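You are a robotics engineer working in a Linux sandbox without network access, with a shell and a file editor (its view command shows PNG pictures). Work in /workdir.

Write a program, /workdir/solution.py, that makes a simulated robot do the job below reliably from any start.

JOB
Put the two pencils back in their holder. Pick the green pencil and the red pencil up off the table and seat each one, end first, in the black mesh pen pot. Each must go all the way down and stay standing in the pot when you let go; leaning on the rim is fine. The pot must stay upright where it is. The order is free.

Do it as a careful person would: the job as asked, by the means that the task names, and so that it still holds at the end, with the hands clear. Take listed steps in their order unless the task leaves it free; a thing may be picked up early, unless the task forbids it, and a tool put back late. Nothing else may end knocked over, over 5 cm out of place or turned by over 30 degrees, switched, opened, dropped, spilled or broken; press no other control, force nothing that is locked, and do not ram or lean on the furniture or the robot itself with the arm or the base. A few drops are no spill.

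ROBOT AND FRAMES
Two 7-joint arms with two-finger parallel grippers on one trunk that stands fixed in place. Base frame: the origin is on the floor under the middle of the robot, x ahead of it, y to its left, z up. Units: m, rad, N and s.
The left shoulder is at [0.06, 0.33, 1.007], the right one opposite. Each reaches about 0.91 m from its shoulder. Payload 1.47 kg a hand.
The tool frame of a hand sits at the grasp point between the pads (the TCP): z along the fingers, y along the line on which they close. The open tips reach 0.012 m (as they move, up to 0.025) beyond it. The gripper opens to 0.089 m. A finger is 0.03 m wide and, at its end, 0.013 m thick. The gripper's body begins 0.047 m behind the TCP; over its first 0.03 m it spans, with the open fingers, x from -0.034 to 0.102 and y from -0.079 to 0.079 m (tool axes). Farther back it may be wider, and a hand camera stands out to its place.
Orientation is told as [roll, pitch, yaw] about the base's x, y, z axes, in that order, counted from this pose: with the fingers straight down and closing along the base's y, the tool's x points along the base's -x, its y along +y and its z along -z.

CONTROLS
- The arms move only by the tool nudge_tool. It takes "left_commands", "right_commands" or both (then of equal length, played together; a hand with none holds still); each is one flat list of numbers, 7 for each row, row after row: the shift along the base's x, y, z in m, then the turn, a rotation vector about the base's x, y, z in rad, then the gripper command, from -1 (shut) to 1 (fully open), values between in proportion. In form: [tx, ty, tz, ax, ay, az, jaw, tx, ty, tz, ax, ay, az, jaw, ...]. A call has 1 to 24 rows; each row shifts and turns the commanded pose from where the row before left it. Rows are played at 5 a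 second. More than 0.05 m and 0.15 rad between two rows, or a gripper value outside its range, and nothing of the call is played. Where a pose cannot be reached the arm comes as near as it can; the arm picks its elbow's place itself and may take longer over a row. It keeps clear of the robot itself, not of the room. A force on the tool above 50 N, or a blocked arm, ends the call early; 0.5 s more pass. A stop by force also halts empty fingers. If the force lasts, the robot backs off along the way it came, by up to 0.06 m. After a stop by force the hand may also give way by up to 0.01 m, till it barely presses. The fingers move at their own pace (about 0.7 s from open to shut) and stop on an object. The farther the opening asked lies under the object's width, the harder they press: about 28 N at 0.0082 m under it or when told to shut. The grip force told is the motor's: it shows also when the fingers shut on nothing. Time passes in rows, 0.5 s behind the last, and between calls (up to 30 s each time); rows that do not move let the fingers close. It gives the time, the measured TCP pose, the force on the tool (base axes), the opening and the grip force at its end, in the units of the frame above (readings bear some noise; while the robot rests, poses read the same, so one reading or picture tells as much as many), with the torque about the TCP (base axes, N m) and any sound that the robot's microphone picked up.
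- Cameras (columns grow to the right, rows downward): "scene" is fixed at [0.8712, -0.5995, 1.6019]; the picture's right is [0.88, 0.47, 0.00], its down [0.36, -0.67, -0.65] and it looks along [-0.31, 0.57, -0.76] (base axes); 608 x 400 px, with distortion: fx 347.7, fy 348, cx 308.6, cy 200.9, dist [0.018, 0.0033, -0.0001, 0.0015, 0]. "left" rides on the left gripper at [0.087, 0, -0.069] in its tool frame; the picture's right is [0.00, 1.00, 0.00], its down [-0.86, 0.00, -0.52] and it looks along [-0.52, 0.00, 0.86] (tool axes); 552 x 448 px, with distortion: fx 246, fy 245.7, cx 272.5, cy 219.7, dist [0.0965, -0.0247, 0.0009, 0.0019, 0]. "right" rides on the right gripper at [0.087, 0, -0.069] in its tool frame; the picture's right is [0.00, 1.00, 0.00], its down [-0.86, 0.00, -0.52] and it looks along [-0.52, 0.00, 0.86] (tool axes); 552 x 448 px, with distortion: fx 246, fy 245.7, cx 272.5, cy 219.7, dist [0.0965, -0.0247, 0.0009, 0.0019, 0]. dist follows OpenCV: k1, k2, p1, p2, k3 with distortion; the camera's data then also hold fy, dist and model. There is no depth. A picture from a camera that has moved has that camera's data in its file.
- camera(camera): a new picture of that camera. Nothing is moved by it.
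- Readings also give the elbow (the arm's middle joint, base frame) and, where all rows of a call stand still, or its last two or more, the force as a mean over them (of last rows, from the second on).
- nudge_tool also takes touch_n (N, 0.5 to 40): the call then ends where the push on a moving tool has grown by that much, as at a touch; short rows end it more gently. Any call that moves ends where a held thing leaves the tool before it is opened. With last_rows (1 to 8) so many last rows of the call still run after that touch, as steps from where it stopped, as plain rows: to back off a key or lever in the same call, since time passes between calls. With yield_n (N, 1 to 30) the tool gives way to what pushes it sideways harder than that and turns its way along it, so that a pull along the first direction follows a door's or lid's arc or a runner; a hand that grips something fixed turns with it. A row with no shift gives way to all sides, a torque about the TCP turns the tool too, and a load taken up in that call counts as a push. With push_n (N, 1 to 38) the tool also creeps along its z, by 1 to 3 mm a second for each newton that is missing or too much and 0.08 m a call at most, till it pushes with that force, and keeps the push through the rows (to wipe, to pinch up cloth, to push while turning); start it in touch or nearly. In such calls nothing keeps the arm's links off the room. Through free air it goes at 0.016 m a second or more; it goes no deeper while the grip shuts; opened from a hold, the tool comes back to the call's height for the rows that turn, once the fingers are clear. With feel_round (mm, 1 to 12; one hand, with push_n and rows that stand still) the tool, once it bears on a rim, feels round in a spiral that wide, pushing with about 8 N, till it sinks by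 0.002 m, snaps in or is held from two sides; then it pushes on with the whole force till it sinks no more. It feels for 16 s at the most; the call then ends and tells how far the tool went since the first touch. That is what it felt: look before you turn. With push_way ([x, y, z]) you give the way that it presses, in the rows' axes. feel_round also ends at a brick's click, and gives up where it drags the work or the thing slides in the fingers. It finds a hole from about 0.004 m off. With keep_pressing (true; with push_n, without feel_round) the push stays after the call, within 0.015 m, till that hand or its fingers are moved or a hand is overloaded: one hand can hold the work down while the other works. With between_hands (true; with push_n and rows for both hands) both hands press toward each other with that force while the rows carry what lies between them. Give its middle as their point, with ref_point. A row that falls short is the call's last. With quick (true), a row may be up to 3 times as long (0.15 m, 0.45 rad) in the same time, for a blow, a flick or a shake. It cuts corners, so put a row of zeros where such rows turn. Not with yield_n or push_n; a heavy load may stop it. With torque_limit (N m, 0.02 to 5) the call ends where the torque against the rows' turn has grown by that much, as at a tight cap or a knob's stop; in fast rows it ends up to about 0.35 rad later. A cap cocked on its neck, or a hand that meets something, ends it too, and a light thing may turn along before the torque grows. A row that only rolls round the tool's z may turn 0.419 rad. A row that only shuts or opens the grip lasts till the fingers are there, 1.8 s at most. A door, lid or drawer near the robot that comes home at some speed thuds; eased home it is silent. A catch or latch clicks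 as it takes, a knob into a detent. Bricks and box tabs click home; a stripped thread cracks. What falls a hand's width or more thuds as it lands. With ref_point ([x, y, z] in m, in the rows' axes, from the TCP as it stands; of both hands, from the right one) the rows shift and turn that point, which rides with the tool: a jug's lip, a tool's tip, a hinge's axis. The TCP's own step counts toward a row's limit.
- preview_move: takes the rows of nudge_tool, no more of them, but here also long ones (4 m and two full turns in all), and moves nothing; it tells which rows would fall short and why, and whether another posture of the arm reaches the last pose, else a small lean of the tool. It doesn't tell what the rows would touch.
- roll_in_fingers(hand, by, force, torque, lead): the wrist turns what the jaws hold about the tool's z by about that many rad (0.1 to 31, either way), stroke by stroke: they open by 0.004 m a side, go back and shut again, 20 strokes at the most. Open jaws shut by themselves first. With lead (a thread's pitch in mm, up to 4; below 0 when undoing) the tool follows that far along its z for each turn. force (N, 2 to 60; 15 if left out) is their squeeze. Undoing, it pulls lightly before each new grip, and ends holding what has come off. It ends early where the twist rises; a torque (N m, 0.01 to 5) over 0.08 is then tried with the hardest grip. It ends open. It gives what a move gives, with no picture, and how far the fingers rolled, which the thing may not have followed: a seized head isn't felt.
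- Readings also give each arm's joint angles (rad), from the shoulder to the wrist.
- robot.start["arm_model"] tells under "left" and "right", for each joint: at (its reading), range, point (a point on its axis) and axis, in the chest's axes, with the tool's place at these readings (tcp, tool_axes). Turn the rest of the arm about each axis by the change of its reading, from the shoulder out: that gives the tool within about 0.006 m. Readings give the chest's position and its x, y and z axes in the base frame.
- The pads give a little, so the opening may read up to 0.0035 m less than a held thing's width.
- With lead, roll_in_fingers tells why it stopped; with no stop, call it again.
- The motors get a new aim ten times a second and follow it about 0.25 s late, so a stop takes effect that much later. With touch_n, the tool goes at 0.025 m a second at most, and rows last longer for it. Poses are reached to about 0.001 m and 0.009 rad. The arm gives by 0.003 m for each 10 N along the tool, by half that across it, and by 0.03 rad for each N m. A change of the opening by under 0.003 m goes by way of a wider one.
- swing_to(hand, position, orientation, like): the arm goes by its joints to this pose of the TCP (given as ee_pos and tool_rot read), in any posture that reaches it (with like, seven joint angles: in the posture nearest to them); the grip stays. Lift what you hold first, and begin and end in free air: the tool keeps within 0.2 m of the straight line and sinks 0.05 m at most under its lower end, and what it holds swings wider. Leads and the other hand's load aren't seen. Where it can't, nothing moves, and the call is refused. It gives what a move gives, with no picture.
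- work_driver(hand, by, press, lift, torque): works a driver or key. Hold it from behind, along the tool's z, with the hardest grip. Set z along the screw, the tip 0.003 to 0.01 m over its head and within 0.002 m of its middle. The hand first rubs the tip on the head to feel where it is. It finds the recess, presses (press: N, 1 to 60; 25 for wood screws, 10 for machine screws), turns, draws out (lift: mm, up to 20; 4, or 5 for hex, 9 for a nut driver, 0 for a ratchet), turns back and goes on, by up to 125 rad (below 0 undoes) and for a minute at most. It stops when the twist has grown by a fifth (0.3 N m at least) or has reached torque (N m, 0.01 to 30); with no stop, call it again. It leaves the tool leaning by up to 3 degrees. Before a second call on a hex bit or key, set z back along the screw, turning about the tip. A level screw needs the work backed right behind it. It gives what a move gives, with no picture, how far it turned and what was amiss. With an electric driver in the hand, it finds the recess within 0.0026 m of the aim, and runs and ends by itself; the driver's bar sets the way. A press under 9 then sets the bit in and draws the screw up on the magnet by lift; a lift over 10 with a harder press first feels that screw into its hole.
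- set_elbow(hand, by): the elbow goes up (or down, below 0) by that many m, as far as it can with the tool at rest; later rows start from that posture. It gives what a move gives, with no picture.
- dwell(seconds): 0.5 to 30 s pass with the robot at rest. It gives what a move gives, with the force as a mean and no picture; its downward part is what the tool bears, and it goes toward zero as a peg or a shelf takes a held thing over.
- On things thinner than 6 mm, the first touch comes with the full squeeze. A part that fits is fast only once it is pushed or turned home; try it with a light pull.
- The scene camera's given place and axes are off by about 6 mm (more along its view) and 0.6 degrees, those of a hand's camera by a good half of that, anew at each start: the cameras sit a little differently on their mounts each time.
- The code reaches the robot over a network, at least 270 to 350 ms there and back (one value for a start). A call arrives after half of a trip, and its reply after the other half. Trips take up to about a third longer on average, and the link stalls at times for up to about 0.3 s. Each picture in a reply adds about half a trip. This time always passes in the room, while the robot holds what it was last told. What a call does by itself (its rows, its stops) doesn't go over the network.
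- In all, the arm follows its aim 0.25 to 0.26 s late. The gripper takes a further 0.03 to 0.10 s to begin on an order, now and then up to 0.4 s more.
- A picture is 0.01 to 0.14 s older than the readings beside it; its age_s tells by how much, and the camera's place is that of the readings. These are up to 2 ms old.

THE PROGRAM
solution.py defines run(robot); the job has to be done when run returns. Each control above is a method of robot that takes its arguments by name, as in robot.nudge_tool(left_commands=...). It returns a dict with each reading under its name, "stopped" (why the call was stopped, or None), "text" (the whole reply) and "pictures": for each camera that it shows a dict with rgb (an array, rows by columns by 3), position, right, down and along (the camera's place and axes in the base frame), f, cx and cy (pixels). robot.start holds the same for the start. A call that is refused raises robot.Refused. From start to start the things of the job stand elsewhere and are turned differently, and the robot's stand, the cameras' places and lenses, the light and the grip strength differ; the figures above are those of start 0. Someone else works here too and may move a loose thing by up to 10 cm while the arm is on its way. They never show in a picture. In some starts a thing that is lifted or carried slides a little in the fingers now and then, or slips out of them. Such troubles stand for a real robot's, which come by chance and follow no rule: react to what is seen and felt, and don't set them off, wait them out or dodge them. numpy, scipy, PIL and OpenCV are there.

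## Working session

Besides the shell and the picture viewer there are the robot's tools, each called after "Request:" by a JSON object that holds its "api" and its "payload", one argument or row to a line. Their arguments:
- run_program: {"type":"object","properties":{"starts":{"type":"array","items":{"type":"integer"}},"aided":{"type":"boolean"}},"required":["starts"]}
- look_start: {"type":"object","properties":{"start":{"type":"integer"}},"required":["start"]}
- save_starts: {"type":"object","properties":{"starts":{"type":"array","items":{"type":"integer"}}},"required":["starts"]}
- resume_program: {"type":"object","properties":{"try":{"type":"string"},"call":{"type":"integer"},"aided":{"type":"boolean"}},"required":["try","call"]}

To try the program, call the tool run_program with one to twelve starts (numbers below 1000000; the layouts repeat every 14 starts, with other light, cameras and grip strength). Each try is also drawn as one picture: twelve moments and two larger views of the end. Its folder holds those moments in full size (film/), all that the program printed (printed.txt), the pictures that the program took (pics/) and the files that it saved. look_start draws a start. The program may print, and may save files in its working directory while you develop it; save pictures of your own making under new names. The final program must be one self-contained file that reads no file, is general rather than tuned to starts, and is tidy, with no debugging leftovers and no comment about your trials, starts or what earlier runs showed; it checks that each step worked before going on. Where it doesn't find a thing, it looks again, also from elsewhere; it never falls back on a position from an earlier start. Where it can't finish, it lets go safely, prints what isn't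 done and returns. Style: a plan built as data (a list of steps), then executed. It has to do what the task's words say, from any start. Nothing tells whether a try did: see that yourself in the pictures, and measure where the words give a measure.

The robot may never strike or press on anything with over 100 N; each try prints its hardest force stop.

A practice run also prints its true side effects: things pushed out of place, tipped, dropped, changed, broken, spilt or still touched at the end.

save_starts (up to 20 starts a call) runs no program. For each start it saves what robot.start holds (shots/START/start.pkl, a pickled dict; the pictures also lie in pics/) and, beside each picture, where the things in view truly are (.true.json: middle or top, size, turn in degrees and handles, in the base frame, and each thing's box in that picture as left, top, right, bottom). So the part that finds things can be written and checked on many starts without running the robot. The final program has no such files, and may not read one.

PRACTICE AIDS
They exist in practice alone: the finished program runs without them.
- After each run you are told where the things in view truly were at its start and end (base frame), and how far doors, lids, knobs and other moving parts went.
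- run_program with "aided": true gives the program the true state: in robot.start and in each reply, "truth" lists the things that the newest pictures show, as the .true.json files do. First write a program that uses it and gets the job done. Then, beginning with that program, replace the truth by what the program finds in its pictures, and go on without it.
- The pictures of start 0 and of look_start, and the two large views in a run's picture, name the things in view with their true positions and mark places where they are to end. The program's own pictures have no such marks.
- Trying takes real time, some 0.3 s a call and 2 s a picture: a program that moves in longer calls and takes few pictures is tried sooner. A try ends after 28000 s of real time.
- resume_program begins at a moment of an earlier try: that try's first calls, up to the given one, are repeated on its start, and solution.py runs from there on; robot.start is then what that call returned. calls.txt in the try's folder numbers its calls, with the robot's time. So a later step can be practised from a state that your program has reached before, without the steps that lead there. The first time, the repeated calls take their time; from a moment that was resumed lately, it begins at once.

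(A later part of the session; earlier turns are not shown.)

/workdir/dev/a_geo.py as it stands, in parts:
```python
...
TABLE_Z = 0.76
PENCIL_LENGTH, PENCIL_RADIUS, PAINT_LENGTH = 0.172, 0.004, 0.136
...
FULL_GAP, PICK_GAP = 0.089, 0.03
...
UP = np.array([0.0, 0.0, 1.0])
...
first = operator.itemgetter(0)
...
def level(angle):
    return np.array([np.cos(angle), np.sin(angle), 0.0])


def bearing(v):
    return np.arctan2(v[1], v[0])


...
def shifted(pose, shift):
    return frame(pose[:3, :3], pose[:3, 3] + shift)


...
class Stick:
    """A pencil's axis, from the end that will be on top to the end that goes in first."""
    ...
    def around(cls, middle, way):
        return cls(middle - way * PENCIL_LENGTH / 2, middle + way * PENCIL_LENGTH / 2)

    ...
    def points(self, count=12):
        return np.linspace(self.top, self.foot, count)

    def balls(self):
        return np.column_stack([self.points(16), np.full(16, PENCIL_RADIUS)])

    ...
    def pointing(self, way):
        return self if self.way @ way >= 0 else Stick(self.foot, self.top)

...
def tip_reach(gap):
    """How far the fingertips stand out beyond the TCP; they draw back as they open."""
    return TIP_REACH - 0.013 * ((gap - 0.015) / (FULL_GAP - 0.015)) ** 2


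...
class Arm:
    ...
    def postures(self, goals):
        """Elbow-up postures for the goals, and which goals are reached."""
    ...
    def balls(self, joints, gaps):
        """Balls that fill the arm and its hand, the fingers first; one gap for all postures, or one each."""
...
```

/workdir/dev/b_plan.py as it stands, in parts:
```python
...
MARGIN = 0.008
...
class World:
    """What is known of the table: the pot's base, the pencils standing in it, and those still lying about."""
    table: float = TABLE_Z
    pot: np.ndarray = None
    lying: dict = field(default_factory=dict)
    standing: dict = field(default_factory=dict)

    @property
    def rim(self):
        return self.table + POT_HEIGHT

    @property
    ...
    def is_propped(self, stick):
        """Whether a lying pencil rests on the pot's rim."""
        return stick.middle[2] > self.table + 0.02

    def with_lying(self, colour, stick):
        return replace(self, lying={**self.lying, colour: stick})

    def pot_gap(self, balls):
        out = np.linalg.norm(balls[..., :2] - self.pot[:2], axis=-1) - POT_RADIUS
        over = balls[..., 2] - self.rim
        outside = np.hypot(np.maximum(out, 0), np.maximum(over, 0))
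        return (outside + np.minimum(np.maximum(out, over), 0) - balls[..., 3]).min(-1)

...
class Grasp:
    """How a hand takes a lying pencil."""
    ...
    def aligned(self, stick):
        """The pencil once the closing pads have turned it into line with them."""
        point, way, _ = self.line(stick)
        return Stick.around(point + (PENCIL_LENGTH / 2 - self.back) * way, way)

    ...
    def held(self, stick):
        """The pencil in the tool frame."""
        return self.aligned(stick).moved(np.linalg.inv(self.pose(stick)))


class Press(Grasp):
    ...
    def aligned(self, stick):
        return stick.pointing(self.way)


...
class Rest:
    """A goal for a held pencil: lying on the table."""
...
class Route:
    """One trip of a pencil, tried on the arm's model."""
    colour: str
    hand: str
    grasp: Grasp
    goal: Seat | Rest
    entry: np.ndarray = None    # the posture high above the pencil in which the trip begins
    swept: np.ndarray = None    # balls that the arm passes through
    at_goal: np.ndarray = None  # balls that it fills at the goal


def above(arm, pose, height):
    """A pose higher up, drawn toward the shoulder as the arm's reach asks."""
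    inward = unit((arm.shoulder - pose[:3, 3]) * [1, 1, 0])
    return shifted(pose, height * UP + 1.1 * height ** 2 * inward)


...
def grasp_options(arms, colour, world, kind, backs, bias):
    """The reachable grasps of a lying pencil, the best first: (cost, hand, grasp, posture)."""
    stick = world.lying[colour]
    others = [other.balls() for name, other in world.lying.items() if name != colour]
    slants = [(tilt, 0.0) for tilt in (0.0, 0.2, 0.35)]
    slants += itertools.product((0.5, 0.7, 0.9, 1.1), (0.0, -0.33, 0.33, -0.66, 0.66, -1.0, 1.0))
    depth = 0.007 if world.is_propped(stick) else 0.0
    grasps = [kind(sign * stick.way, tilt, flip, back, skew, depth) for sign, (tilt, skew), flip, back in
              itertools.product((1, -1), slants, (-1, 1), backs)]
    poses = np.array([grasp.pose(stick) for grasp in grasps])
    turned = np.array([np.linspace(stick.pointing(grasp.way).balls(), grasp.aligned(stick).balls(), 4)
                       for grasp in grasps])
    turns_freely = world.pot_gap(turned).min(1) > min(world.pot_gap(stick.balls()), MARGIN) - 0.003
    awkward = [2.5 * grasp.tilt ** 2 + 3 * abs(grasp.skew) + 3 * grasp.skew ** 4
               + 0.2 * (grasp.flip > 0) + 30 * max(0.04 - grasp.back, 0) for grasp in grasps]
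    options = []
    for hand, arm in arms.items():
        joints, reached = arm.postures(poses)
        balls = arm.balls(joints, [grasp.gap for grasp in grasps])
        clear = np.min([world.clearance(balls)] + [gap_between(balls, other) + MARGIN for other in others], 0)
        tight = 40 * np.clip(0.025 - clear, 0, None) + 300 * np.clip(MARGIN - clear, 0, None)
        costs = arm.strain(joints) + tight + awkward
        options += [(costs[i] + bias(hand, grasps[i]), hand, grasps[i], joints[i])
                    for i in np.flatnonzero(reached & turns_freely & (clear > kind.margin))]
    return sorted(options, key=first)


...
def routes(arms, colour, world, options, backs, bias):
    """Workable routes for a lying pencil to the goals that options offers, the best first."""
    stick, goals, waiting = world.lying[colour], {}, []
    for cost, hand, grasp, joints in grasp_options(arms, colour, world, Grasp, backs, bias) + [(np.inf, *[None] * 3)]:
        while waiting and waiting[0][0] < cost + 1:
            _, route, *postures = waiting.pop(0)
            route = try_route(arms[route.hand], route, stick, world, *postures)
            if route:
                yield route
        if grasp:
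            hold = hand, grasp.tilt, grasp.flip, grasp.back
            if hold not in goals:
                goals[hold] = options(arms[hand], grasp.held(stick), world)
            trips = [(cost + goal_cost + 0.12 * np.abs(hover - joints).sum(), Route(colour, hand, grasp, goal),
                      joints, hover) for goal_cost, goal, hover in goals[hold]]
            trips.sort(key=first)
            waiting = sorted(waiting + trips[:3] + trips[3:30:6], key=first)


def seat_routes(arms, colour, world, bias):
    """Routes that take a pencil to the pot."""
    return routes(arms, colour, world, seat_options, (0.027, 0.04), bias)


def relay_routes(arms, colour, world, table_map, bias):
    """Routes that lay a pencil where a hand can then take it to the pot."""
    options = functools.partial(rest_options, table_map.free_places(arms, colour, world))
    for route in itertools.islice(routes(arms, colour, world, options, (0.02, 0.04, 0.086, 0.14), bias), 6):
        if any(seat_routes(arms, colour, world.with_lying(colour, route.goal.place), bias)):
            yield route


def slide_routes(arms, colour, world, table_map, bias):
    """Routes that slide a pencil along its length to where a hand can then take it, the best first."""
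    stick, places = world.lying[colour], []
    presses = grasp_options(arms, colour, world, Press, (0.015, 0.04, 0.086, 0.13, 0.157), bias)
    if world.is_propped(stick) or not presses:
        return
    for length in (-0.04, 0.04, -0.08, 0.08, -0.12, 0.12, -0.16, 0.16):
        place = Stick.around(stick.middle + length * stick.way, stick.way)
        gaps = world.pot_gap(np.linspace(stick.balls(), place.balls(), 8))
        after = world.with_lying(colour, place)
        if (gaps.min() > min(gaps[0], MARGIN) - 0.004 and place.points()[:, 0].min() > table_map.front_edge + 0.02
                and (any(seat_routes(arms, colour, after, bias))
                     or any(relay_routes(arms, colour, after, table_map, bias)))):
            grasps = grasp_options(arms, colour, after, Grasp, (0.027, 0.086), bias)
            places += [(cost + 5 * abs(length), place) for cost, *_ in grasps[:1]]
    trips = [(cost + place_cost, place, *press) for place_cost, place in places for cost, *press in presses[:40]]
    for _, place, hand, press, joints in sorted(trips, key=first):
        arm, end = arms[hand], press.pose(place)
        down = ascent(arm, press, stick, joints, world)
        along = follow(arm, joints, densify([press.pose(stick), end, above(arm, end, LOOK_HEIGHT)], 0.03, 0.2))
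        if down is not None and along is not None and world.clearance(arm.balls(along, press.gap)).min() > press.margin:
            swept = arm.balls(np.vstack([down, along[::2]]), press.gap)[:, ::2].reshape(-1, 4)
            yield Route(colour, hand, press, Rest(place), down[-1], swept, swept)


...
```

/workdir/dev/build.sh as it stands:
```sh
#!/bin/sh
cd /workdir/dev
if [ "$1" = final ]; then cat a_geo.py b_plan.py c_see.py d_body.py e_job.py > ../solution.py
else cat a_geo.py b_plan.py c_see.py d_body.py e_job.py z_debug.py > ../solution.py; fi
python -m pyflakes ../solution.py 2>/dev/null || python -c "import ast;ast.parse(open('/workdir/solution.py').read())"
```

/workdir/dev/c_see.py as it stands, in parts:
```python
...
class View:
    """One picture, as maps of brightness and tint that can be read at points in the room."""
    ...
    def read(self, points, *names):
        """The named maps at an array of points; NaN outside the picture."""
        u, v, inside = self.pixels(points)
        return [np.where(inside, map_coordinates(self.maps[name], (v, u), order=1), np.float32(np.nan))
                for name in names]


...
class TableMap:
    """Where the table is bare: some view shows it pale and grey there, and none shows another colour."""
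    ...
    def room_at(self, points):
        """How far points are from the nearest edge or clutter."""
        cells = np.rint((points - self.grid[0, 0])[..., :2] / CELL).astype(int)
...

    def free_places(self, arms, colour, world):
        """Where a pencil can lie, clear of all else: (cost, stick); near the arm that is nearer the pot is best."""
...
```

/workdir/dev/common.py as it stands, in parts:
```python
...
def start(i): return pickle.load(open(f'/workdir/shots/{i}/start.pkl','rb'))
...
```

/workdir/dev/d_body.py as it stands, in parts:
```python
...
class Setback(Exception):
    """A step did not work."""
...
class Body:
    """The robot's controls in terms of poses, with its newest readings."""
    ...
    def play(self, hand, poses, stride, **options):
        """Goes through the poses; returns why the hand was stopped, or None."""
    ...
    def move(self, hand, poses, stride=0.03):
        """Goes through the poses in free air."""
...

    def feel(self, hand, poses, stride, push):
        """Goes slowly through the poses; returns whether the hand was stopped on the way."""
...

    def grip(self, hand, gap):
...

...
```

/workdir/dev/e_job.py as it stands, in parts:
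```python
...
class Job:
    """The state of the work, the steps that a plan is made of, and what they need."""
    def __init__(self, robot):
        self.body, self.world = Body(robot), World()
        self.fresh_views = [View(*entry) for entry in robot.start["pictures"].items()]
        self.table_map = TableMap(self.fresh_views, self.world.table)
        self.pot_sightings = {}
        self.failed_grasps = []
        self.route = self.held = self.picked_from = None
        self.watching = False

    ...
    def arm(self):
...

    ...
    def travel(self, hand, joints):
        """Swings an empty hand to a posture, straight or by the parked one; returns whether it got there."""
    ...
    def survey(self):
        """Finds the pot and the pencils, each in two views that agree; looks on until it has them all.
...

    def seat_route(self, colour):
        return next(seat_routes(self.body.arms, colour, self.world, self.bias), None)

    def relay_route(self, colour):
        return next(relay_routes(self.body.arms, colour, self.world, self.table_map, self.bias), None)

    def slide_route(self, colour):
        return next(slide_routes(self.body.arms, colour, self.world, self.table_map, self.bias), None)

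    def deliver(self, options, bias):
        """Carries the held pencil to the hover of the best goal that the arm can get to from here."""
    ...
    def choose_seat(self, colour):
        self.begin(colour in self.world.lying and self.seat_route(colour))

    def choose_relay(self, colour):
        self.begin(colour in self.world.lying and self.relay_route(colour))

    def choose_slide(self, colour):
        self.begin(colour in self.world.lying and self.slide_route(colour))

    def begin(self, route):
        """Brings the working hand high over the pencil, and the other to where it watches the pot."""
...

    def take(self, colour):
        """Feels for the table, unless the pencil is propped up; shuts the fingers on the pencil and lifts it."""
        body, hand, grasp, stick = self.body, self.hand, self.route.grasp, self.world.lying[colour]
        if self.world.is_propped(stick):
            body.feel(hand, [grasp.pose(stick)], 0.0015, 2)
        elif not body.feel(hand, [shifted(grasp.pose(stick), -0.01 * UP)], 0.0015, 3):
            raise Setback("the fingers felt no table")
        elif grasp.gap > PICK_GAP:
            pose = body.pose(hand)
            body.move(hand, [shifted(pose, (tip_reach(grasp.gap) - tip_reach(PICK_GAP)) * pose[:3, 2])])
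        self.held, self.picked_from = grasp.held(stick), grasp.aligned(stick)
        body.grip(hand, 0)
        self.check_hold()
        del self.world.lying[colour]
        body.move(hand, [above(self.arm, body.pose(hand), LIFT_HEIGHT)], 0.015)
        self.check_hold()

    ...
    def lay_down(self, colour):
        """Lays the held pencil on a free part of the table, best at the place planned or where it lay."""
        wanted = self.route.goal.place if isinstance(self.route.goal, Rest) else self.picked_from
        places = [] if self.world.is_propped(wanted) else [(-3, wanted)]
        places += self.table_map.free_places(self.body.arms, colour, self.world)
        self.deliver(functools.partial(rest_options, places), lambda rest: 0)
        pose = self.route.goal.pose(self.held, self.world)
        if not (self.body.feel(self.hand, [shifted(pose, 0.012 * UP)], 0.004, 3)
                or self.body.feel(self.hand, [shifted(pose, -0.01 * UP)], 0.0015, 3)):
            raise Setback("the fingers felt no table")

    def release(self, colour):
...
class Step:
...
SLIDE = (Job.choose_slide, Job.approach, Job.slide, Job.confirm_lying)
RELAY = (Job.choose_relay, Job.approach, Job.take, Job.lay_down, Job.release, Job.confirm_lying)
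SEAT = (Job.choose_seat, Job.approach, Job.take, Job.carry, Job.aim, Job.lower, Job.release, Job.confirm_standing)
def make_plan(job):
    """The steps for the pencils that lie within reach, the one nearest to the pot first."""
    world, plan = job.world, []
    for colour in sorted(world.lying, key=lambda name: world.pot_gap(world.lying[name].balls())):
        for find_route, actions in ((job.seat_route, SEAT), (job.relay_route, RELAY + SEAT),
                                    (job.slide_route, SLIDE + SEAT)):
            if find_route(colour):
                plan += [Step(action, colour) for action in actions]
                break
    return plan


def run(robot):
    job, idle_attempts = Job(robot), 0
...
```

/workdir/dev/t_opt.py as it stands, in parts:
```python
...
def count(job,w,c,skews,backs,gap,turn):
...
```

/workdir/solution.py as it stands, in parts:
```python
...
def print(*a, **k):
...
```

```bash
cd /workdir/dev; mkdir -p old/v016; cp a_geo.py b_plan.py c_see.py d_body.py e_job.py old/v016/; cat t_map.py; python - <<'EOF'
def sub(f,*pairs):
    s=open(f).read()
    for a,b in pairs:
        assert s.count(a)==1,(f,a,s.count(a))
        s=s.replace(a,b)
    open(f,'w').write(s)
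sub('b_plan.py',
('''    table: float = TABLE_Z
''','''    table_map: "TableMap"
    table: float = TABLE_Z
'''),
('''    def with_lying(self''','''    def clutter_cost(self, sweeps):
        """A cost on each sweep (stages by points) of a pencil over the table, by how far it runs into other things."""
        moved = np.linalg.norm(sweeps[..., :3] - sweeps[..., :1, :, :3], axis=-1)
        return 200 * (moved * (self.table_map.room_at(sweeps[..., :3]) < 0.01)).max((-1, -2))

    def with_lying(self'''),
('''    goal: Seat | Rest
''','''    goal: Seat | Rest
    cost: float                 # of the grasp: how likely it is to give trouble
'''),
('''    awkward = [2.5 * grasp.tilt ** 2 + 3 * abs(grasp.skew) + 3 * grasp.skew ** 4
               + 0.2 * (grasp.flip > 0) + 30 * max(0.04 - grasp.back, 0) for grasp in grasps]
''','''    awkward = world.clutter_cost(turned) + [
        2.5 * grasp.tilt ** 2 + 3 * abs(grasp.skew) + 3 * grasp.skew ** 4
        + 0.2 * (grasp.flip > 0) + 30 * max(0.04 - grasp.back, 0) for grasp in grasps]
'''),
('''Route(colour, hand, grasp, goal),
''','''Route(colour, hand, grasp, goal, cost),
'''),
('def relay_routes(arms, colour, world, table_map, bias):','def relay_routes(arms, colour, world, bias):'),
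('table_map.free_places(arms, colour, world))','world.table_map.free_places(arms, colour, world))'),
('def slide_routes(arms, colour, world, table_map, bias):','def slide_routes(arms, colour, world, bias):'),
('''        gaps = world.pot_gap(np.linspace(stick.balls(), place.balls(), 8))
        after = world.with_lying(colour, place)
        if (gaps.min() > min(gaps[0], MARGIN) - 0.004 and place.points()[:, 0].min() > table_map.front_edge + 0.02
                and (any(seat_routes(arms, colour, after, bias))
                     or any(relay_routes(arms, colour, after, table_map, bias)))):
            grasps = grasp_options(arms, colour, after, Grasp, (0.027, 0.086), bias)
            places += [(cost + 5 * abs(length), place) for cost, *_ in grasps[:1]]
''','''        sweep, after = np.linspace(stick.balls(), place.balls(), 8), world.with_lying(colour, place)
        gaps = world.pot_gap(sweep)
        if gaps.min() < min(gaps[0], MARGIN) - 0.004 or place.points()[:, 0].min() < world.table_map.front_edge + 0.02:
            continue
        sequel = cheapest(arms, colour, after, bias, (seat_routes, relay_routes))
        if sequel:
            places.append((sequel.cost + 5 * abs(length) + world.clutter_cost(sweep), place))
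'''),
('''    for _, place, hand, press, joints in sorted(trips, key=first):''','''    for cost, place, hand, press, joints in sorted(trips, key=first):'''),
('''            yield Route(colour, hand, press, Rest(place), down[-1], swept, swept)
''','''            yield Route(colour, hand, press, Rest(place), cost, down[-1], swept, swept)


def cheapest(arms, colour, world, bias, kinds=(seat_routes, relay_routes, slide_routes)):
    """The route of any kind that promises the least trouble, or None; each kind costs more than the one before."""
    best = None
    for extra, kind in zip((0, 3, 6), kinds):
        if best and best.cost < extra + 1:
            break
        route = next(kind(arms, colour, world, bias), None)
        if route and (best is None or route.cost + extra < best.cost):
            best = replace(route, cost=route.cost + extra)
    return best
'''))
sub('e_job.py',
('''        self.body, self.world = Body(robot), World()
        self.fresh_views = [View(*entry) for entry in robot.start["pictures"].items()]
        self.table_map = TableMap(self.fresh_views, self.world.table)
''','''        self.fresh_views = [View(*entry) for entry in robot.start["pictures"].items()]
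        self.body, self.world = Body(robot), World(TableMap(self.fresh_views, TABLE_Z))
'''),
('''    def seat_route(self, colour):
        return next(seat_routes(self.body.arms, colour, self.world, self.bias), None)

    def relay_route(self, colour):
        return next(relay_routes(self.body.arms, colour, self.world, self.table_map, self.bias), None)

    def slide_route(self, colour):
        return next(slide_routes(self.body.arms, colour, self.world, self.table_map, self.bias), None)

''','''    def best_route(self, colour, *kinds):
        if colour not in self.world.lying:
            return None
        return cheapest(self.body.arms, colour, self.world, self.bias, kinds)

'''),
('self.begin(colour in self.world.lying and self.seat_route(colour))','self.begin(self.best_route(colour, seat_routes))'),
('self.begin(colour in self.world.lying and self.relay_route(colour))','self.begin(self.best_route(colour, relay_routes))'),
('self.begin(colour in self.world.lying and self.slide_route(colour))','self.begin(self.best_route(colour, slide_routes))'),
('''    def take(self, colour):
        """Feels for the table, unless the pencil is propped up; shuts the fingers on the pencil and lifts it."""
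        body, hand, grasp, stick = self.body, self.hand, self.route.grasp, self.world.lying[colour]
        if self.world.is_propped(stick):
            body.feel(hand, [grasp.pose(stick)], 0.0015, 2)
        elif not body.feel(hand, [shifted(grasp.pose(stick), -0.01 * UP)], 0.0015, 3):
            raise Setback("the fingers felt no table")
        elif grasp.gap > PICK_GAP:
            pose = body.pose(hand)
            body.move(hand, [shifted(pose, (tip_reach(grasp.gap) - tip_reach(PICK_GAP)) * pose[:3, 2])])
        self.held, self.picked_from = grasp.held(stick), grasp.aligned(stick)
''','''    def touch_table(self, pose):
        if not self.body.feel(self.hand, [shifted(pose, -0.01 * UP)], 0.0015, 3):
            raise Setback("the fingers felt no table")

    def line_up(self, pose):
        """Turns a pencil that lies askew by pinching it short of a hold, until the fingers no longer ride up on it."""
        body, hand, gap = self.body, self.hand, self.route.grasp.gap
        for _ in range(4):
            self.touch_table(pose)
            body.move(hand, [shifted(body.pose(hand), (tip_reach(gap) - tip_reach(PICK_GAP)) * pose[:3, 2])])
            height = body.pose(hand)[2, 3]
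            body.grip(hand, 3 * PENCIL_RADIUS)
            if body.pose(hand)[2, 3] < height + 0.001:
                break
            body.grip(hand, gap)
        body.grip(hand, PICK_GAP)
        body.move(hand, [shifted(body.pose(hand), 0.003 * UP)])

    def take(self, colour):
        """Feels for the table, unless the pencil is propped up; shuts the fingers on the pencil and lifts it."""
        body, hand, grasp, stick = self.body, self.hand, self.route.grasp, self.world.lying[colour]
        if self.world.is_propped(stick):
            body.feel(hand, [grasp.pose(stick)], 0.0015, 2)
        else:
            if grasp.skew:
                self.line_up(grasp.pose(stick))
            self.touch_table(grasp.pose(stick))
        self.held, self.picked_from = grasp.held(stick), grasp.aligned(stick)
'''),
('places += self.table_map.free_places','places += self.world.table_map.free_places'),
('''        if not (self.body.feel(self.hand, [shifted(pose, 0.012 * UP)], 0.004, 3)
                or self.body.feel(self.hand, [shifted(pose, -0.01 * UP)], 0.0015, 3)):
            raise Setback("the fingers felt no table")
''','''        if not self.body.feel(self.hand, [shifted(pose, 0.012 * UP)], 0.004, 3):
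            self.touch_table(pose)
'''),
('''    """The steps for the pencils that lie within reach, the one nearest to the pot first."""
    world, plan = job.world, []
    for colour in sorted(world.lying, key=lambda name: world.pot_gap(world.lying[name].balls())):
        for find_route, actions in ((job.seat_route, SEAT), (job.relay_route, RELAY + SEAT),
                                    (job.slide_route, SLIDE + SEAT)):
            if find_route(colour):
                plan += [Step(action, colour) for action in actions]
                break
    return plan
''','''    """The steps for the pencils that lie within reach, the one nearest to the pot first.

    What follows a slide is left to the next plan.
    """
    world, plan = job.world, []
    for colour in sorted(world.lying, key=lambda name: world.pot_gap(world.lying[name].balls())):
        route = job.best_route(colour, seat_routes, relay_routes, slide_routes)
        if route:
            actions = SLIDE if isinstance(route.grasp, Press) else RELAY + SEAT if isinstance(route.goal, Rest) else SEAT
            plan += [Step(action, colour) for action in actions]
    return plan
'''))
sub('b_plan.py',('def cheapest(arms, colour, world, bias, kinds=(seat_routes, relay_routes, slide_routes)):','def cheapest(arms, colour, world, bias, kinds):'))
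EOF
cat > x_pinch.py <<'EOF'

def _run(robot):
    job=Job(robot); body=job.body; job.survey(); w=job.world; arm=body.arms['right']; rng=np.random.default_rng(1)
    def truth():
        for cam in ('right','scene','left'):
            t=[o for o in robot.camera(camera=cam)['truth'] if o['name']=='pencil' and o['centre'][1]<-0.1]
            if t: return t[0]
    o=truth(); st0=Stick.around(np.array(o['centre']),level(np.radians(o['yaw']))).pointing(level(0))
    trials=[(t,s) for t,s in ((0.5,0.33),(0.5,0.66),(0.7,0.66),(0.9,0.66),(1.1,0.66),(0.5,1.0),(0.7,1.0),(0.9,1.0)) for _ in range(3)]
    first_=True; out=[]
    for tilt,skew in trials:
        st=Stick.around(np.array(o['centre'])+[*rng.normal(0,.002,2),0],level(np.radians(o['yaw']))).pointing(level(0))
        sg=-1 if bearing(st.way)>0 else 1
        g=Grasp(st.way,tilt,-1,0.04,sg*skew,0.0); pose=g.pose(st); job.route=Route('red','right',g,None,0)
        if first_:
            q,ok=arm.postures(np.array([above(arm,pose,.25)])); job.travel('right',q[0]); first_=False
        body.play('right',[shifted(pose,.05*UP)],.03); body.grip('right',g.gap)
        body.play('right',[shifted(pose,.008*UP)],.012); n=robot.n
        try:
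            job.line_up(pose); n=robot.n-n; job.touch_table(pose); z0=body.pose('right')[2,3]; body.grip('right',0)
        except Setback as e: out.append(str(e))
        dz=body.pose('right')[2,3]-z0; gap=body.gap('right')
        body.grip('right',0.03); body.play('right',[shifted(body.pose('right'),.05*UP)],.02)
        o2=truth(); d=(o2['yaw']-o['yaw']+90)%180-90; o=o2
        out.append(f"{tilt} {skew} calls {n} gap {gap*1e3:.1f} z0 {(z0-pose[2,3])*1e3:.1f} dz {dz*1e3:.1f} turned {sg*np.radians(d):.2f} at {o['centre'][:2]}")
        print(out[-1])
    open('res.txt','w').write('\n'.join(out)+'\n')
EOF
./build.sh; cat x_pinch.py >> ../solution.py
```

```text
from common import *
exec(open('a_geo.py').read()+open('b_plan.py').read()+open('c_see.py').read())
import sys
ims=[]
for i in map(int,sys.argv[1:]):
    s=start(i); row=[]
    vs=[View(s['pictures'][c]) for c in ('scene','left','right')]
    m=TableMap(vs,0.76)
    for v in vs:
        u,w,ins=v.pixels(m.grid); row.append(cv2.remap(v.picture['rgb'][:,:,::-1].copy(),u,w,cv2.INTER_LINEAR)[::-1,::-1])
    row.append(cv2.cvtColor(np.clip(m.room/0.04*200+55*(m.room>0),0,255).astype(np.uint8),cv2.COLOR_GRAY2BGR)[::-1,::-1])
    ims.append(np.hstack(row))
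cv2.imwrite('/workdir/m0.png',cv2.resize(np.vstack(ims),None,fx=0.55,fy=0.55,interpolation=cv2.INTER_AREA))
```

Request:
{"api": "run_program", "payload": {
  "starts": [57,71],
  "aided": true
}}

```text
start 57: the program ran to its end; ended at 576 s after 328 calls; force stops 0; side effects: none; picture: runs/017_start57/film.png
truly, at the start (base frame, m): pencil middle [0.551, 0.291, 0.764], turned -99.0 degrees; pen pot middle [0.699, 0.185, 0.809], turned -32.0 degrees; pencil middle [0.659, -0.175, 0.764], turned -2.0 degrees
truly, at the end (base frame, m): pencil middle [0.551, 0.291, 0.764], turned -99.0 degrees; pen pot middle [0.699, 0.185, 0.809], turned -32.0 degrees; pencil middle [0.631, -0.19, 0.764], turned 31.0 degrees; card scrap middle [0.72, 0.065, 0.76], turned -76.0 degrees; patterned paper strip middle [0.899, -0.152, 0.761]; black card strip middle [0.873, -0.075, 0.76]; punch pliers handle middle [0.952, -0.42, 0.771], turned to -0.0 degrees (shut 0.0, open 19.0)
truly, parts that move: punch pliers handle turns from 0 (shut) to 19 (open) degrees: -0 at the start, -0 to -0 on the way, -0 at the end; finished flipbook cover turns from 0 (shut) to 160 (open) degrees: -0 at the start, -0 to -0 on the way, -0 at the end

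start 71: the program ran to its end; ended at 473 s after 278 calls; force stops 1, the hardest at 50 N; side effects: none; picture: runs/017_start71/film.png
truly, at the start (base frame, m): pencil middle [0.551, 0.291, 0.764], turned -99.0 degrees; pen pot middle [0.699, 0.185, 0.809], turned -32.0 degrees; pencil middle [0.659, -0.175, 0.764], turned -2.0 degrees
truly, at the end (base frame, m): pencil middle [0.551, 0.291, 0.764], turned -99.0 degrees; pen pot middle [0.699, 0.185, 0.809], turned -32.0 degrees; pencil middle [0.673, -0.196, 0.764], turned -20.0 degrees; card scrap middle [0.72, 0.065, 0.76], turned -76.0 degrees; black card strip middle [0.873, -0.075, 0.76]; patterned paper strip middle [0.899, -0.152, 0.761]; punch pliers handle middle [0.952, -0.419, 0.771], turned to -0.0 degrees (shut 0.0, open 19.0); white chenille tie middle [1.015, -0.073, 0.763]; white chenille tie middle [1.041, -0.085, 0.777]; finished flipbook cover middle [1.051, -0.094, 0.772], turned to -0.0 degrees (shut 0.0, open 160.0); white flipbook page middle [1.052, -0.094, 0.769], turned to -0.0 degrees (shut 0.0, open 125.0); finished flipbook middle [1.053, -0.105, 0.768], turned -90.0 degrees
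truly, parts that move: punch pliers handle turns from 0 (shut) to 19 (open) degrees: -0 at the start, -0 to -0 on the way, -0 at the end; finished flipbook cover turns from 0 (shut) to 160 (open) degrees: -0 at the start, -0 to -0 on the way, -0 at the end; white flipbook page turns from 0 (shut) to 125 (open) degrees: -0 at the start, -0 to -0 on the way, -0 at the end; finished flipbook flap turns from -8 (shut) to 150 (open) degrees: -0 at the start, -0 to -0 on the way, -0 at the end; brown flipbook page turns from 0 (shut) to 125 (open) degrees: -0 at the start, -0 to -0 on the way, -0 at the end
```

```bash
cd /workdir/dev; paste ../runs/017_start57/res.txt ../runs/017_start71/res.txt | sed 's/at \[[^]]*\]//g'; grep -n -B12 -A4 "above\|50 N" ../runs/017_start71/debug.txt | sed -e 's/q \[[^]]*\]//' | cut -c1-220 | head -40
```

```text
0.5 0.33 calls 5 gap 0.0 z0 0.1 dz 0.0 turned -0.02 	0.5 0.33 calls 5 gap 6.8 z0 0.1 dz 1.4 turned 0.26 
0.5 0.33 calls 5 gap 7.0 z0 -0.0 dz 0.0 turned 0.35 	0.5 0.33 calls 5 gap 6.7 z0 0.1 dz 0.4 turned 0.37 
0.5 0.33 calls 5 gap 6.8 z0 0.1 dz 1.2 turned 0.26 	0.5 0.33 calls 5 gap 7.0 z0 -0.0 dz 0.4 turned 0.33 
the fingers felt no table	the fingers felt no table
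0.5 0.66 calls 44 gap 44.6 z0 0.1 dz 41.7 turned -0.00 	0.5 0.66 calls 44 gap 45.0 z0 -0.0 dz 14.5 turned -0.00 
the fingers felt no table	the fingers felt no table
0.5 0.66 calls 52 gap 44.8 z0 0.1 dz 19.8 turned -0.00 	0.5 0.66 calls 52 gap 45.1 z0 -0.0 dz 13.1 turned -0.00 
the fingers felt no table	the fingers felt no table
0.5 0.66 calls 61 gap 44.8 z0 0.1 dz 43.8 turned -0.00 	0.5 0.66 calls 60 gap 45.3 z0 -0.0 dz 6.0 turned -0.00 
the fingers felt no table	the fingers felt no table
0.7 0.66 calls 69 gap 44.7 z0 0.4 dz 27.9 turned -0.00 	0.7 0.66 calls 67 gap 45.4 z0 0.3 dz 7.7 turned -0.00 
the fingers felt no table	the fingers felt no table
0.7 0.66 calls 78 gap 44.8 z0 0.4 dz 22.4 turned -0.00 	0.7 0.66 calls 74 gap 45.2 z0 0.3 dz 13.4 turned -0.00 
the fingers felt no table	the fingers felt no table
0.7 0.66 calls 86 gap 44.5 z0 0.4 dz 12.7 turned -0.00 	0.7 0.66 calls 82 gap 45.1 z0 0.3 dz 12.5 turned -0.00 
the fingers felt no table	the fingers felt no table
0.9 0.66 calls 94 gap 44.8 z0 1.9 dz 4.2 turned 0.02 	0.9 0.66 calls 89 gap 45.1 z0 1.8 dz 3.5 turned -0.00 
0.9 0.66 calls 9 gap 7.0 z0 -0.3 dz 3.1 turned 0.49 	the fingers felt no table
0.9 0.66 calls 5 gap 7.3 z0 -0.1 dz 2.5 turned 0.58 	0.9 0.66 calls 96 gap 44.8 z0 1.8 dz 4.1 turned -0.00 
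1.1 0.66 calls 5 gap 7.5 z0 -0.0 dz 1.2 turned 0.70 	0.9 0.66 calls 5 gap 7.0 z0 0.8 dz 2.2 turned 0.38 
1.1 0.66 calls 9 gap 6.7 z0 -0.1 dz 0.7 turned 0.66 	1.1 0.66 calls 9 gap 7.7 z0 -0.0 dz 0.1 turned 0.66 
1.1 0.66 calls 5 gap 0.0 z0 -0.2 dz 6.5 turned 0.28 	1.1 0.66 calls 5 gap 6.6 z0 -0.0 dz 0.5 turned 0.65 
0.5 1.0 calls 13 gap 6.8 z0 0.1 dz 1.4 turned 0.99 	1.1 0.66 calls 5 gap 0.1 z0 25.0 dz 0.4 turned 0.00 
0.5 1.0 calls 13 gap 6.8 z0 0.2 dz 1.3 turned 0.98 	0.5 1.0 calls 10 gap 6.7 z0 0.2 dz 1.5 turned 0.96 
0.5 1.0 calls 9 gap 6.8 z0 -0.0 dz 2.2 turned 0.91 	0.5 1.0 calls 5 gap 6.8 z0 -0.2 dz 0.5 turned 0.99 
0.7 1.0 calls 5 gap 6.9 z0 -0.1 dz 2.3 turned 0.93 	0.5 1.0 calls 5 gap 7.2 z0 -0.1 dz 1.0 turned 0.96 
0.7 1.0 calls 9 gap 7.4 z0 -0.1 dz 0.4 turned 0.94 	0.7 1.0 calls 5 gap 6.5 z0 0.2 dz 0.7 turned 0.99 
0.7 1.0 calls 5 gap 6.8 z0 -0.1 dz 2.0 turned 0.91 	0.7 1.0 calls 5 gap 7.7 z0 0.0 dz 1.1 turned 0.91 
0.9 1.0 calls 13 gap 6.8 z0 -0.1 dz 1.0 turned 1.03 	0.7 1.0 calls 5 gap 7.1 z0 0.1 dz 0.4 turned 1.03 
0.9 1.0 calls 13 gap 6.4 z0 0.0 dz 0.4 turned 1.01 	0.9 1.0 calls 5 gap 0.2 z0 7.0 dz 0.0 turned 0.00 
0.9 1.0 calls 5 gap 0.0 z0 0.0 dz 5.9 turned 0.70 	0.9 1.0 calls 5 gap 0.3 z0 6.9 dz 0.3 turned 0.00 
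	0.9 1.0 calls 5 gap 0.3 z0 6.4 dz 0.3 turned 0.02 
119-   [93] camera right [('cil', [0.551, 0.291, 0.764], -99.0, 0), ('pot', [0.699, 0.185, 0.809], -32.0, 0), ('cil', [0.662, -0.158, 0.764], 11.0, 18)]
120-0.9 0.66 calls 89 gap 45.1 z0 1.8 dz 3.5 turned -0.00 at [0.662, -0.158]
121-   [94] t=175.6 nudge_tool right rows=2 [0.6086, -0.1592, 0.7995] gap 0.0301 0.0 F [0.3, 0.5, -0.1]   
122-   [95] t=177.3 nudge_tool right rows=3 [0.6086, -0.1592, 0.7995] gap 0.0448 0.1 F [0.0, -0.5, 0.1]   
123-   [96] t=178.4 nudge_tool right rows=1 [0.6086, -0.1592, 0.7995] gap 0.0448 0.0 F [-0.3, 0.3, 0.3]   
124-   [97] t=182.5 nudge_tool right rows=16 [0.6105, -0.1561, 0.7932] gap 0.0448 0.1 F [-0.3, 0.0, -0.2]   
125-   [98] t=184.2 nudge_tool right rows=3 [0.6105, -0.1573, 0.7926] gap 0.0302 0.0 F [-0.9, 0.8, -0.5]   
126-   [99] t=185.2 nudge_tool right rows=3 [0.6102, -0.1566, 0.7974] gap 0.0302 0.1 F [-0.4, -0.2, -0.8]   
127-   [100] camera right [('cil', [0.551, 0.291, 0.764], -99.0, 0), ('pot', [0.699, 0.185, 0.809], -32.0, 0), ('cil', [0.662, -0.158, 0.764], 11.0, 18)]
128-0.9 0.66 calls 96 gap 44.8 z0 1.8 dz 4.1 turned -0.00 at [0.662, -0.158]
129-   [101] t=186.8 nudge_tool right rows=2 [0.61, -0.1564, 0.7975] gap 0.0302 0.1 F [-0.2, 0.0, 0.3]   
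130-   [102] t=188.5 nudge_tool right rows=3 [0.61, -0.1564, 0.7975] gap 0.0454 0.1 F [0.0, -0.2, 0.2]   
131:   [103] t=189.7 nudge_tool right rows=1 [0.6111, -0.1581, 0.7879] gap 0.0454 0.5 F [0.0, -0.1, 0.5]  stopped in row 1 (right hand): the force on the tool passed its limit at 50 N (the readings are from after the {'s
132:   [104] t=190.9 nudge_tool right rows=8 [0.6106, -0.1581, 0.7878] gap 0.0454 0.7 F [-1.3, 0.0, 2.7]  stopped in row 1 (right hand): the force on the tool changed by as much as was asked; the commanded pose now l {'s
133:   [105] t=192.1 nudge_tool right rows=1 [0.6093, -0.1576, 0.7881] gap 0.0447 0.0 F [-1.1, 0.4, 0.7]   {'stops so far': '1, the hardest at 50 N'}
134:   [106] t=193.9 nudge_tool right rows=3 [0.6093, -0.1577, 0.7883] gap 0.0119 0.1 F [-0.3, -0.6, 1.2]   {'stops so far': '1, the hardest at 50 N'}
135:   [107] t=195.6 nudge_tool right rows=3 [0.6093, -0.1576, 0.7886] gap 0.0298 0.0 F [0.5, -0.2, 1.3]   {'stops so far': '1, the hardest at 50 N'}
136:   [108] t=196.6 nudge_tool right rows=1 [0.6087, -0.1578, 0.7908] gap 0.0298 0.0 F [-0.2, -0.3, -0.3]   {'stops so far': '1, the hardest at 50 N'}
137:   [109] t=198.3 nudge_tool right rows=10 [0.6095, -0.1584, 0.7881] gap 0.0298 0.3 F [-0.4, 0.4, 1.1]  stopped in row 4 (right hand): the force on the tool changed by as much as was asked; the commanded pose now l {'
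138:   [110] t=200.0 nudge_tool right rows=3 [0.6111, -0.1586, 0.7903] gap 0.007 24.3 F [0.2, -0.3, 3.7]   {'stops so far': '1, the hardest at 50 N'}
139:   [111] t=202.1 nudge_tool right rows=3 [0.6111, -0.1584, 0.7904] gap 0.03 0.1 F [-0.9, -0.3, -0.3]   {'stops so far': '1, the hardest at 50 N'}
140:   [112] t=203.5 nudge_tool right rows=3 [0.6107, -0.1571, 0.8382] gap 0.03 0.0 F [-0.3, -1.2, 0.1]   {'stops so far': '1, the hardest at 50 N'}
141-   [113] camera right [('cil', [0.551, 0.291, 0.764], -99.0, 0), ('pot', [0.699, 0.185, 0.809], -32.0, 0), ('cil', [0.665, -0.17, 0.764], -11.0, 18)]
142-0.9 0.66 calls 5 gap 7.0 z0 0.8 dz 2.2 turned 0.38 at [0.665, -0.17]
143:   [114] t=206.5 nudge_tool right rows=7 [0.6031, -0.1715, 0.8355] gap 0.03 0.1 F [-0.2, 0.1, 0.5]   {'stops so far': '1, the hardest at 50 N'}
144:   [115] t=208.1 nudge_tool right rows=3 [0.603, -0.1716, 0.8351] gap 0.0449 0.1 F [0.0, -0.2, -0.2]   {'stops so far': '1, the hardest at 50 N'}
145:   [116] t=209.8 nudge_tool right rows=4 [0.6035, -0.171, 0.7931] gap 0.0449 0.1 F [-0.4, -0.5, -0.5]   {'stops so far': '1, the hardest at 50 N'}
146:   [117] t=212.3 nudge_tool right rows=13 [0.603, -0.1713, 0.7841] gap 0.0449 0.0 F [-0.8, -0.1, 1.5]  stopped in row 8 (right hand): the force on the tool changed by as much as was asked; the commanded pose now l {'
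147:   [118] t=213.2 nudge_tool right rows=1 [0.6023, -0.1707, 0.7841] gap 0.0449 0.0 F [-0.6, 0.7, -0.4]   {'stops so far': '1, the hardest at 50 N'}
148:   [119] t=215.1 nudge_tool right rows=3 [0.6024, -0.1698, 0.7862] gap 0.013 1.8 F [-1.4, 1.0, 3.5]   {'stops so far': '1, the hardest at 50 N'}
149:   [120] t=217.0 nudge_tool right rows=3 [0.6015, -0.1705, 0.7842] gap 0.0443 0.1 F [0.1, 0.3, 0.0]   {'stops so far': '1, the hardest at 50 N'}
150:   [121] t=218.5 nudge_tool right rows=7 [0.6015, -0.1709, 0.7841] gap 0.0443 0.0 F [-1.0, -0.8, -0.2]  stopped in row 4 (right hand): the force on the tool changed by as much as was asked; the commanded pose now l {
151:   [122] t=219.6 nudge_tool right rows=1 [0.6006, -0.1726, 0.7851] gap 0.0443 0.1 F [-1.4, 0.0, 0.0]   {'stops so far': '1, the hardest at 50 N'}
152:   [123] t=221.2 nudge_tool right rows=3 [0.6007, -0.1723, 0.7855] gap 0.0116 0.4 F [0.2, -0.2, 0.7]   {'stops so far': '1, the hardest at 50 N'}
153:   [124] t=222.9 nudge_tool right rows=3 [0.6007, -0.1723, 0.7854] gap 0.0296 0.0 F [-0.7, 0.7, 0.2]   {'stops so far': '1, the hardest at 50 N'}
154:   [125] t=223.9 nudge_tool right rows=1 [0.6007, -0.1725, 0.788] gap 0.0296 0.1 F [-0.4, -0.7, -0.3]   {'stops so far': '1, the hardest at 50 N'}
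155:   [126] t=225.9 nudge_tool right rows=10 [0.6025, -0.1713, 0.7847] gap 0.0296 0.1 F [0.0, -0.5, 0.8]  stopped in row 6 (right hand): the force on the tool changed by as much as was asked; the commanded pose now l {'
156:   [127] t=227.8 nudge_tool right rows=3 [0.6018, -0.1718, 0.7848] gap 0.0077 25.6 F [-0.5, 0.9, 0.3]   {'stops so far': '1, the hardest at 50 N'}
157:   [128] t=229.5 nudge_tool right rows=3 [0.6019, -0.1718, 0.7848] gap 0.0297 0.1 F [-0.1, 0.4, 0.1]   {'stops so far': '1, the hardest at 50 N'}
158:   [129] t=230.9 nudge_tool right rows=3 [0.6003, -0.1706, 0.8366] gap 0.0297 0.1 F [0.0, 0.4, 0.1]   {'stops so far': '1, the hardest at 50 N'}
```

```bash
cd /workdir/dev; python - <<'EOF'
s=open('e_job.py').read()
a=s.index('    def line_up(self, pose):'); b=s.index('        self.held, self.picked_from = grasp.held(stick)')
s=s[:a]+'''    def pinch(self, pose, gap):
        """Closes the fingers to a gap with their tips on the table.

        They ride up on a pencil that lies askew, but turn it: so they open and try again till they stay down.
        """
        body, hand, opening = self.body, self.hand, self.body.asked_gap[self.hand]
        for _ in range(4):
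            body.grip(hand, opening)
            self.touch_table(pose)
            if opening > PICK_GAP:
                body.move(hand, [shifted(body.pose(hand), (tip_reach(opening) - tip_reach(PICK_GAP)) * pose[:3, 2])])
            height = body.pose(hand)[2, 3]
            body.grip(hand, gap)
            if body.pose(hand)[2, 3] < height + 0.0015:
                return

    def take(self, colour):
        """Shuts the fingers on the pencil and lifts it."""
        body, hand, grasp, stick = self.body, self.hand, self.route.grasp, self.world.lying[colour]
        if self.world.is_propped(stick):
            body.feel(hand, [grasp.pose(stick)], 0.0015, 2)
            body.grip(hand, 0)
        else:
            if grasp.skew:
                self.pinch(grasp.pose(stick), 3 * PENCIL_RADIUS)
                body.grip(hand, PICK_GAP)
                body.move(hand, [shifted(body.pose(hand), 0.003 * UP)])
            self.pinch(grasp.pose(stick), 0)
'''+s[b:]
old='''        self.held, self.picked_from = grasp.held(stick), grasp.aligned(stick)
        body.grip(hand, 0)
'''
assert old in s
s=s.replace(old,'''        self.held, self.picked_from = grasp.held(stick), grasp.aligned(stick)
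''')
old='''        if self.world.is_propped(stick):
            body.feel(hand, [grasp.pose(stick)], 0.0015, 2)
            body.grip(hand, 0)
'''
s=s.replace('''        self.held, self.picked_from = grasp.held(stick), grasp.aligned(stick)
''','').replace(old,'''        self.held, self.picked_from = grasp.held(stick), grasp.aligned(stick)
'''+old)
open('e_job.py','w').write(s)
s=open('x_pinch.py').read()
s=s.replace("job.line_up(pose); n=robot.n-n; job.touch_table(pose); z0=body.pose('right')[2,3]; body.grip('right',0)",
"job.pinch(pose,0.012); body.grip('right',PICK_GAP); body.move('right',[shifted(body.pose('right'),.003*UP)]); job.pinch(pose,0); n=robot.n-n")
s=s.replace("dz=body.pose('right')[2,3]-z0;","dz=0; z0=body.pose('right')[2,3];")
s=s.replace("body.play('right',[shifted(pose,.008*UP)],.012);","body.feel('right',[shifted(pose,.008*UP)],.005,4);")
s=s.replace("if first_:","q,ok=arm.postures(np.array([pose]))\n        if not ok[0]: out.append('unreachable'); continue\n        if first_:")
s=s.replace("sg=-1 if bearing(st.way)>0 else 1","sg=-1 if bearing(st.way)>0.1 else 1")
open('x_pinch.py','w').write(s)
EOF
sed -n '/def touch_table/,/def slide/p' e_job.py; ./build.sh; cat x_pinch.py >> ../solution.py
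```

```text
    def touch_table(self, pose):
        if not self.body.feel(self.hand, [shifted(pose, -0.01 * UP)], 0.0015, 3):
            raise Setback("the fingers felt no table")

    def pinch(self, pose, gap):
        """Closes the fingers to a gap with their tips on the table.

        They ride up on a pencil that lies askew, but turn it: so they open and try again till they stay down.
        """
        body, hand, opening = self.body, self.hand, self.body.asked_gap[self.hand]
        for _ in range(4):
            body.grip(hand, opening)
            self.touch_table(pose)
            if opening > PICK_GAP:
                body.move(hand, [shifted(body.pose(hand), (tip_reach(opening) - tip_reach(PICK_GAP)) * pose[:3, 2])])
            height = body.pose(hand)[2, 3]
            body.grip(hand, gap)
            if body.pose(hand)[2, 3] < height + 0.0015:
                return

    def take(self, colour):
        """Shuts the fingers on the pencil and lifts it."""
        body, hand, grasp, stick = self.body, self.hand, self.route.grasp, self.world.lying[colour]
        self.held, self.picked_from = grasp.held(stick), grasp.aligned(stick)
        if self.world.is_propped(stick):
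            body.feel(hand, [grasp.pose(stick)], 0.0015, 2)
            body.grip(hand, 0)
        else:
            if grasp.skew:
                self.pinch(grasp.pose(stick), 3 * PENCIL_RADIUS)
                body.grip(hand, PICK_GAP)
                body.move(hand, [shifted(body.pose(hand), 0.003 * UP)])
            self.pinch(grasp.pose(stick), 0)
        self.check_hold()
        del self.world.lying[colour]
        body.move(hand, [above(self.arm, body.pose(hand), LIFT_HEIGHT)], 0.015)
        self.check_hold()

    def slide(self, colour):
```

Request:
{"api": "run_program", "payload": {
  "starts": [56,58],
  "aided": true
}}

```text
start 56: the program ran to its end; ended at 510 s after 287 calls; force stops 0; side effects: none; picture: runs/018_start56/film.png
truly, at the start (base frame, m): pencil middle [0.756, 0.19, 0.764], turned -33.0 degrees; pen pot middle [0.689, 0.055, 0.809], turned 91.0 degrees; pencil middle [0.815, -0.253, 0.764], turned 40.0 degrees
truly, at the end (base frame, m): pencil middle [0.756, 0.19, 0.764], turned -33.0 degrees; pen pot middle [0.689, 0.055, 0.809], turned 91.0 degrees; pencil middle [0.83, -0.272, 0.764], turned 5.0 degrees; patterned paper strip middle [0.949, -0.252, 0.761]; black card strip middle [0.923, -0.175, 0.76]; white chenille tie middle [1.065, -0.173, 0.763]; white chenille tie middle [1.091, -0.185, 0.777]; finished flipbook cover middle [1.101, -0.194, 0.772], turned to -0.0 degrees (shut 0.0, open 160.0); finished flipbook middle [1.103, -0.205, 0.768], turned -90.0 degrees; white flipbook page middle [1.102, -0.194, 0.769], turned to -0.0 degrees (shut 0.0, open 125.0); finished flipbook flap middle [1.111, -0.222, 0.77], turned to -0.0 degrees (shut -8.0, open 150.0); card scrap middle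 [0.895, 0.049, 0.76], turned -76.0 degrees; round greeting tag middle [1.137, -0.238, 0.764], turned -74.0 degrees; white chenille tie middle [1.14, -0.218, 0.771]; corner rounder lever middle [1.076, -0.005, 0.809], turned to -0.0 degrees (shut 0.0, open 16.0); corner rounder middle [1.06, -0.005, 0.783], turned -90.0 degrees
truly, parts that move: finished flipbook cover turns from 0 (shut) to 160 (open) degrees: -0 at the start, -0 to -0 on the way, -0 at the end; finished flipbook flap turns from -8 (shut) to 150 (open) degrees: -0 at the start, -0 to -0 on the way, -0 at the end; closure flap turns from 0 (shut) to 178 (open) degrees: 163 at the start, 163 to 163 on the way, 163 at the end; corner rounder lever turns from 0 (shut) to 16 (open) degrees: -0 at the start, -0 to -0 on the way, -0 at the end; punch pliers handle turns from 0 (shut) to 19 (open) degrees: -0 at the start, -0 to -0 on the way, -0 at the end; white flipbook page turns from 0 (shut) to 125 (open) degrees: -0 at the start, -0 to -0 on the way, -0 at the end; brown flipbook page turns from 0 (shut) to 125 (open) degrees: -0 at the start, -0 to -0 on the way, -0 at the end

start 58: the program ran to its end; ended at 529 s after 279 calls; force stops 0; side effects: none; picture: runs/018_start58/film.png
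truly, at the start (base frame, m): pencil middle [0.869, 0.117, 0.764], turned 16.0 degrees; pen pot middle [0.676, 0.02, 0.809], turned 20.0 degrees; pencil middle [0.827, -0.281, 0.764], turned -46.0 degrees
truly, at the end (base frame, m): pencil middle [0.869, 0.117, 0.764], turned 16.0 degrees; pen pot middle [0.676, 0.02, 0.809], turned 20.0 degrees; pencil middle [0.847, -0.336, 0.764], turned -15.0 degrees; punch pliers handle middle [1.052, -0.42, 0.771], turned to -0.0 degrees (shut 0.0, open 19.0); punch pliers middle [1.072, -0.455, 0.771], turned -69.0 degrees; patterned paper strip middle [0.999, -0.152, 0.761]; white yarn middle [1.007, -0.587, 0.762]; backing card middle [0.965, -0.625, 0.76], turned -84.0 degrees; black card strip middle [0.973, -0.075, 0.76]; closure flap middle [1.154, -0.357, 0.765], turned to 163.0 degrees (shut 0.0, open 178.0); card scrap middle [0.945, -0.017, 0.76], turned -76.0 degrees; patterned flipbook middle [1.202, -0.334, 0.762], turned -90.0 degrees; black flipbook cover middle [1.208, -0.331, 0.763], turned to -0.0 degrees (shut 0.0, open 178.0); paste pot lid middle [1.125, -0.65, 0.807], turned -90.0 degrees; white chenille tie middle [1.115, -0.073, 0.763]; paste pot middle [1.125, -0.65, 0.785], turned -90.0 degrees
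truly, parts that move: punch pliers handle turns from 0 (shut) to 19 (open) degrees: -0 at the start, -0 to -0 on the way, -0 at the end; closure flap turns from 0 (shut) to 178 (open) degrees: 163 at the start, 163 to 163 on the way, 163 at the end; finished flipbook cover turns from 0 (shut) to 160 (open) degrees: -0 at the start, -0 to -0 on the way, -0 at the end; finished flipbook flap turns from -8 (shut) to 150 (open) degrees: -0 at the start, -0 to -0 on the way, -0 at the end; white flipbook page turns from 0 (shut) to 125 (open) degrees: -0 at the start, -0 to -0 on the way, -0 at the end; black flipbook cover turns from 0 (shut) to 178 (open) degrees: -0 at the start, -0 to -0 on the way, -0 at the end
```

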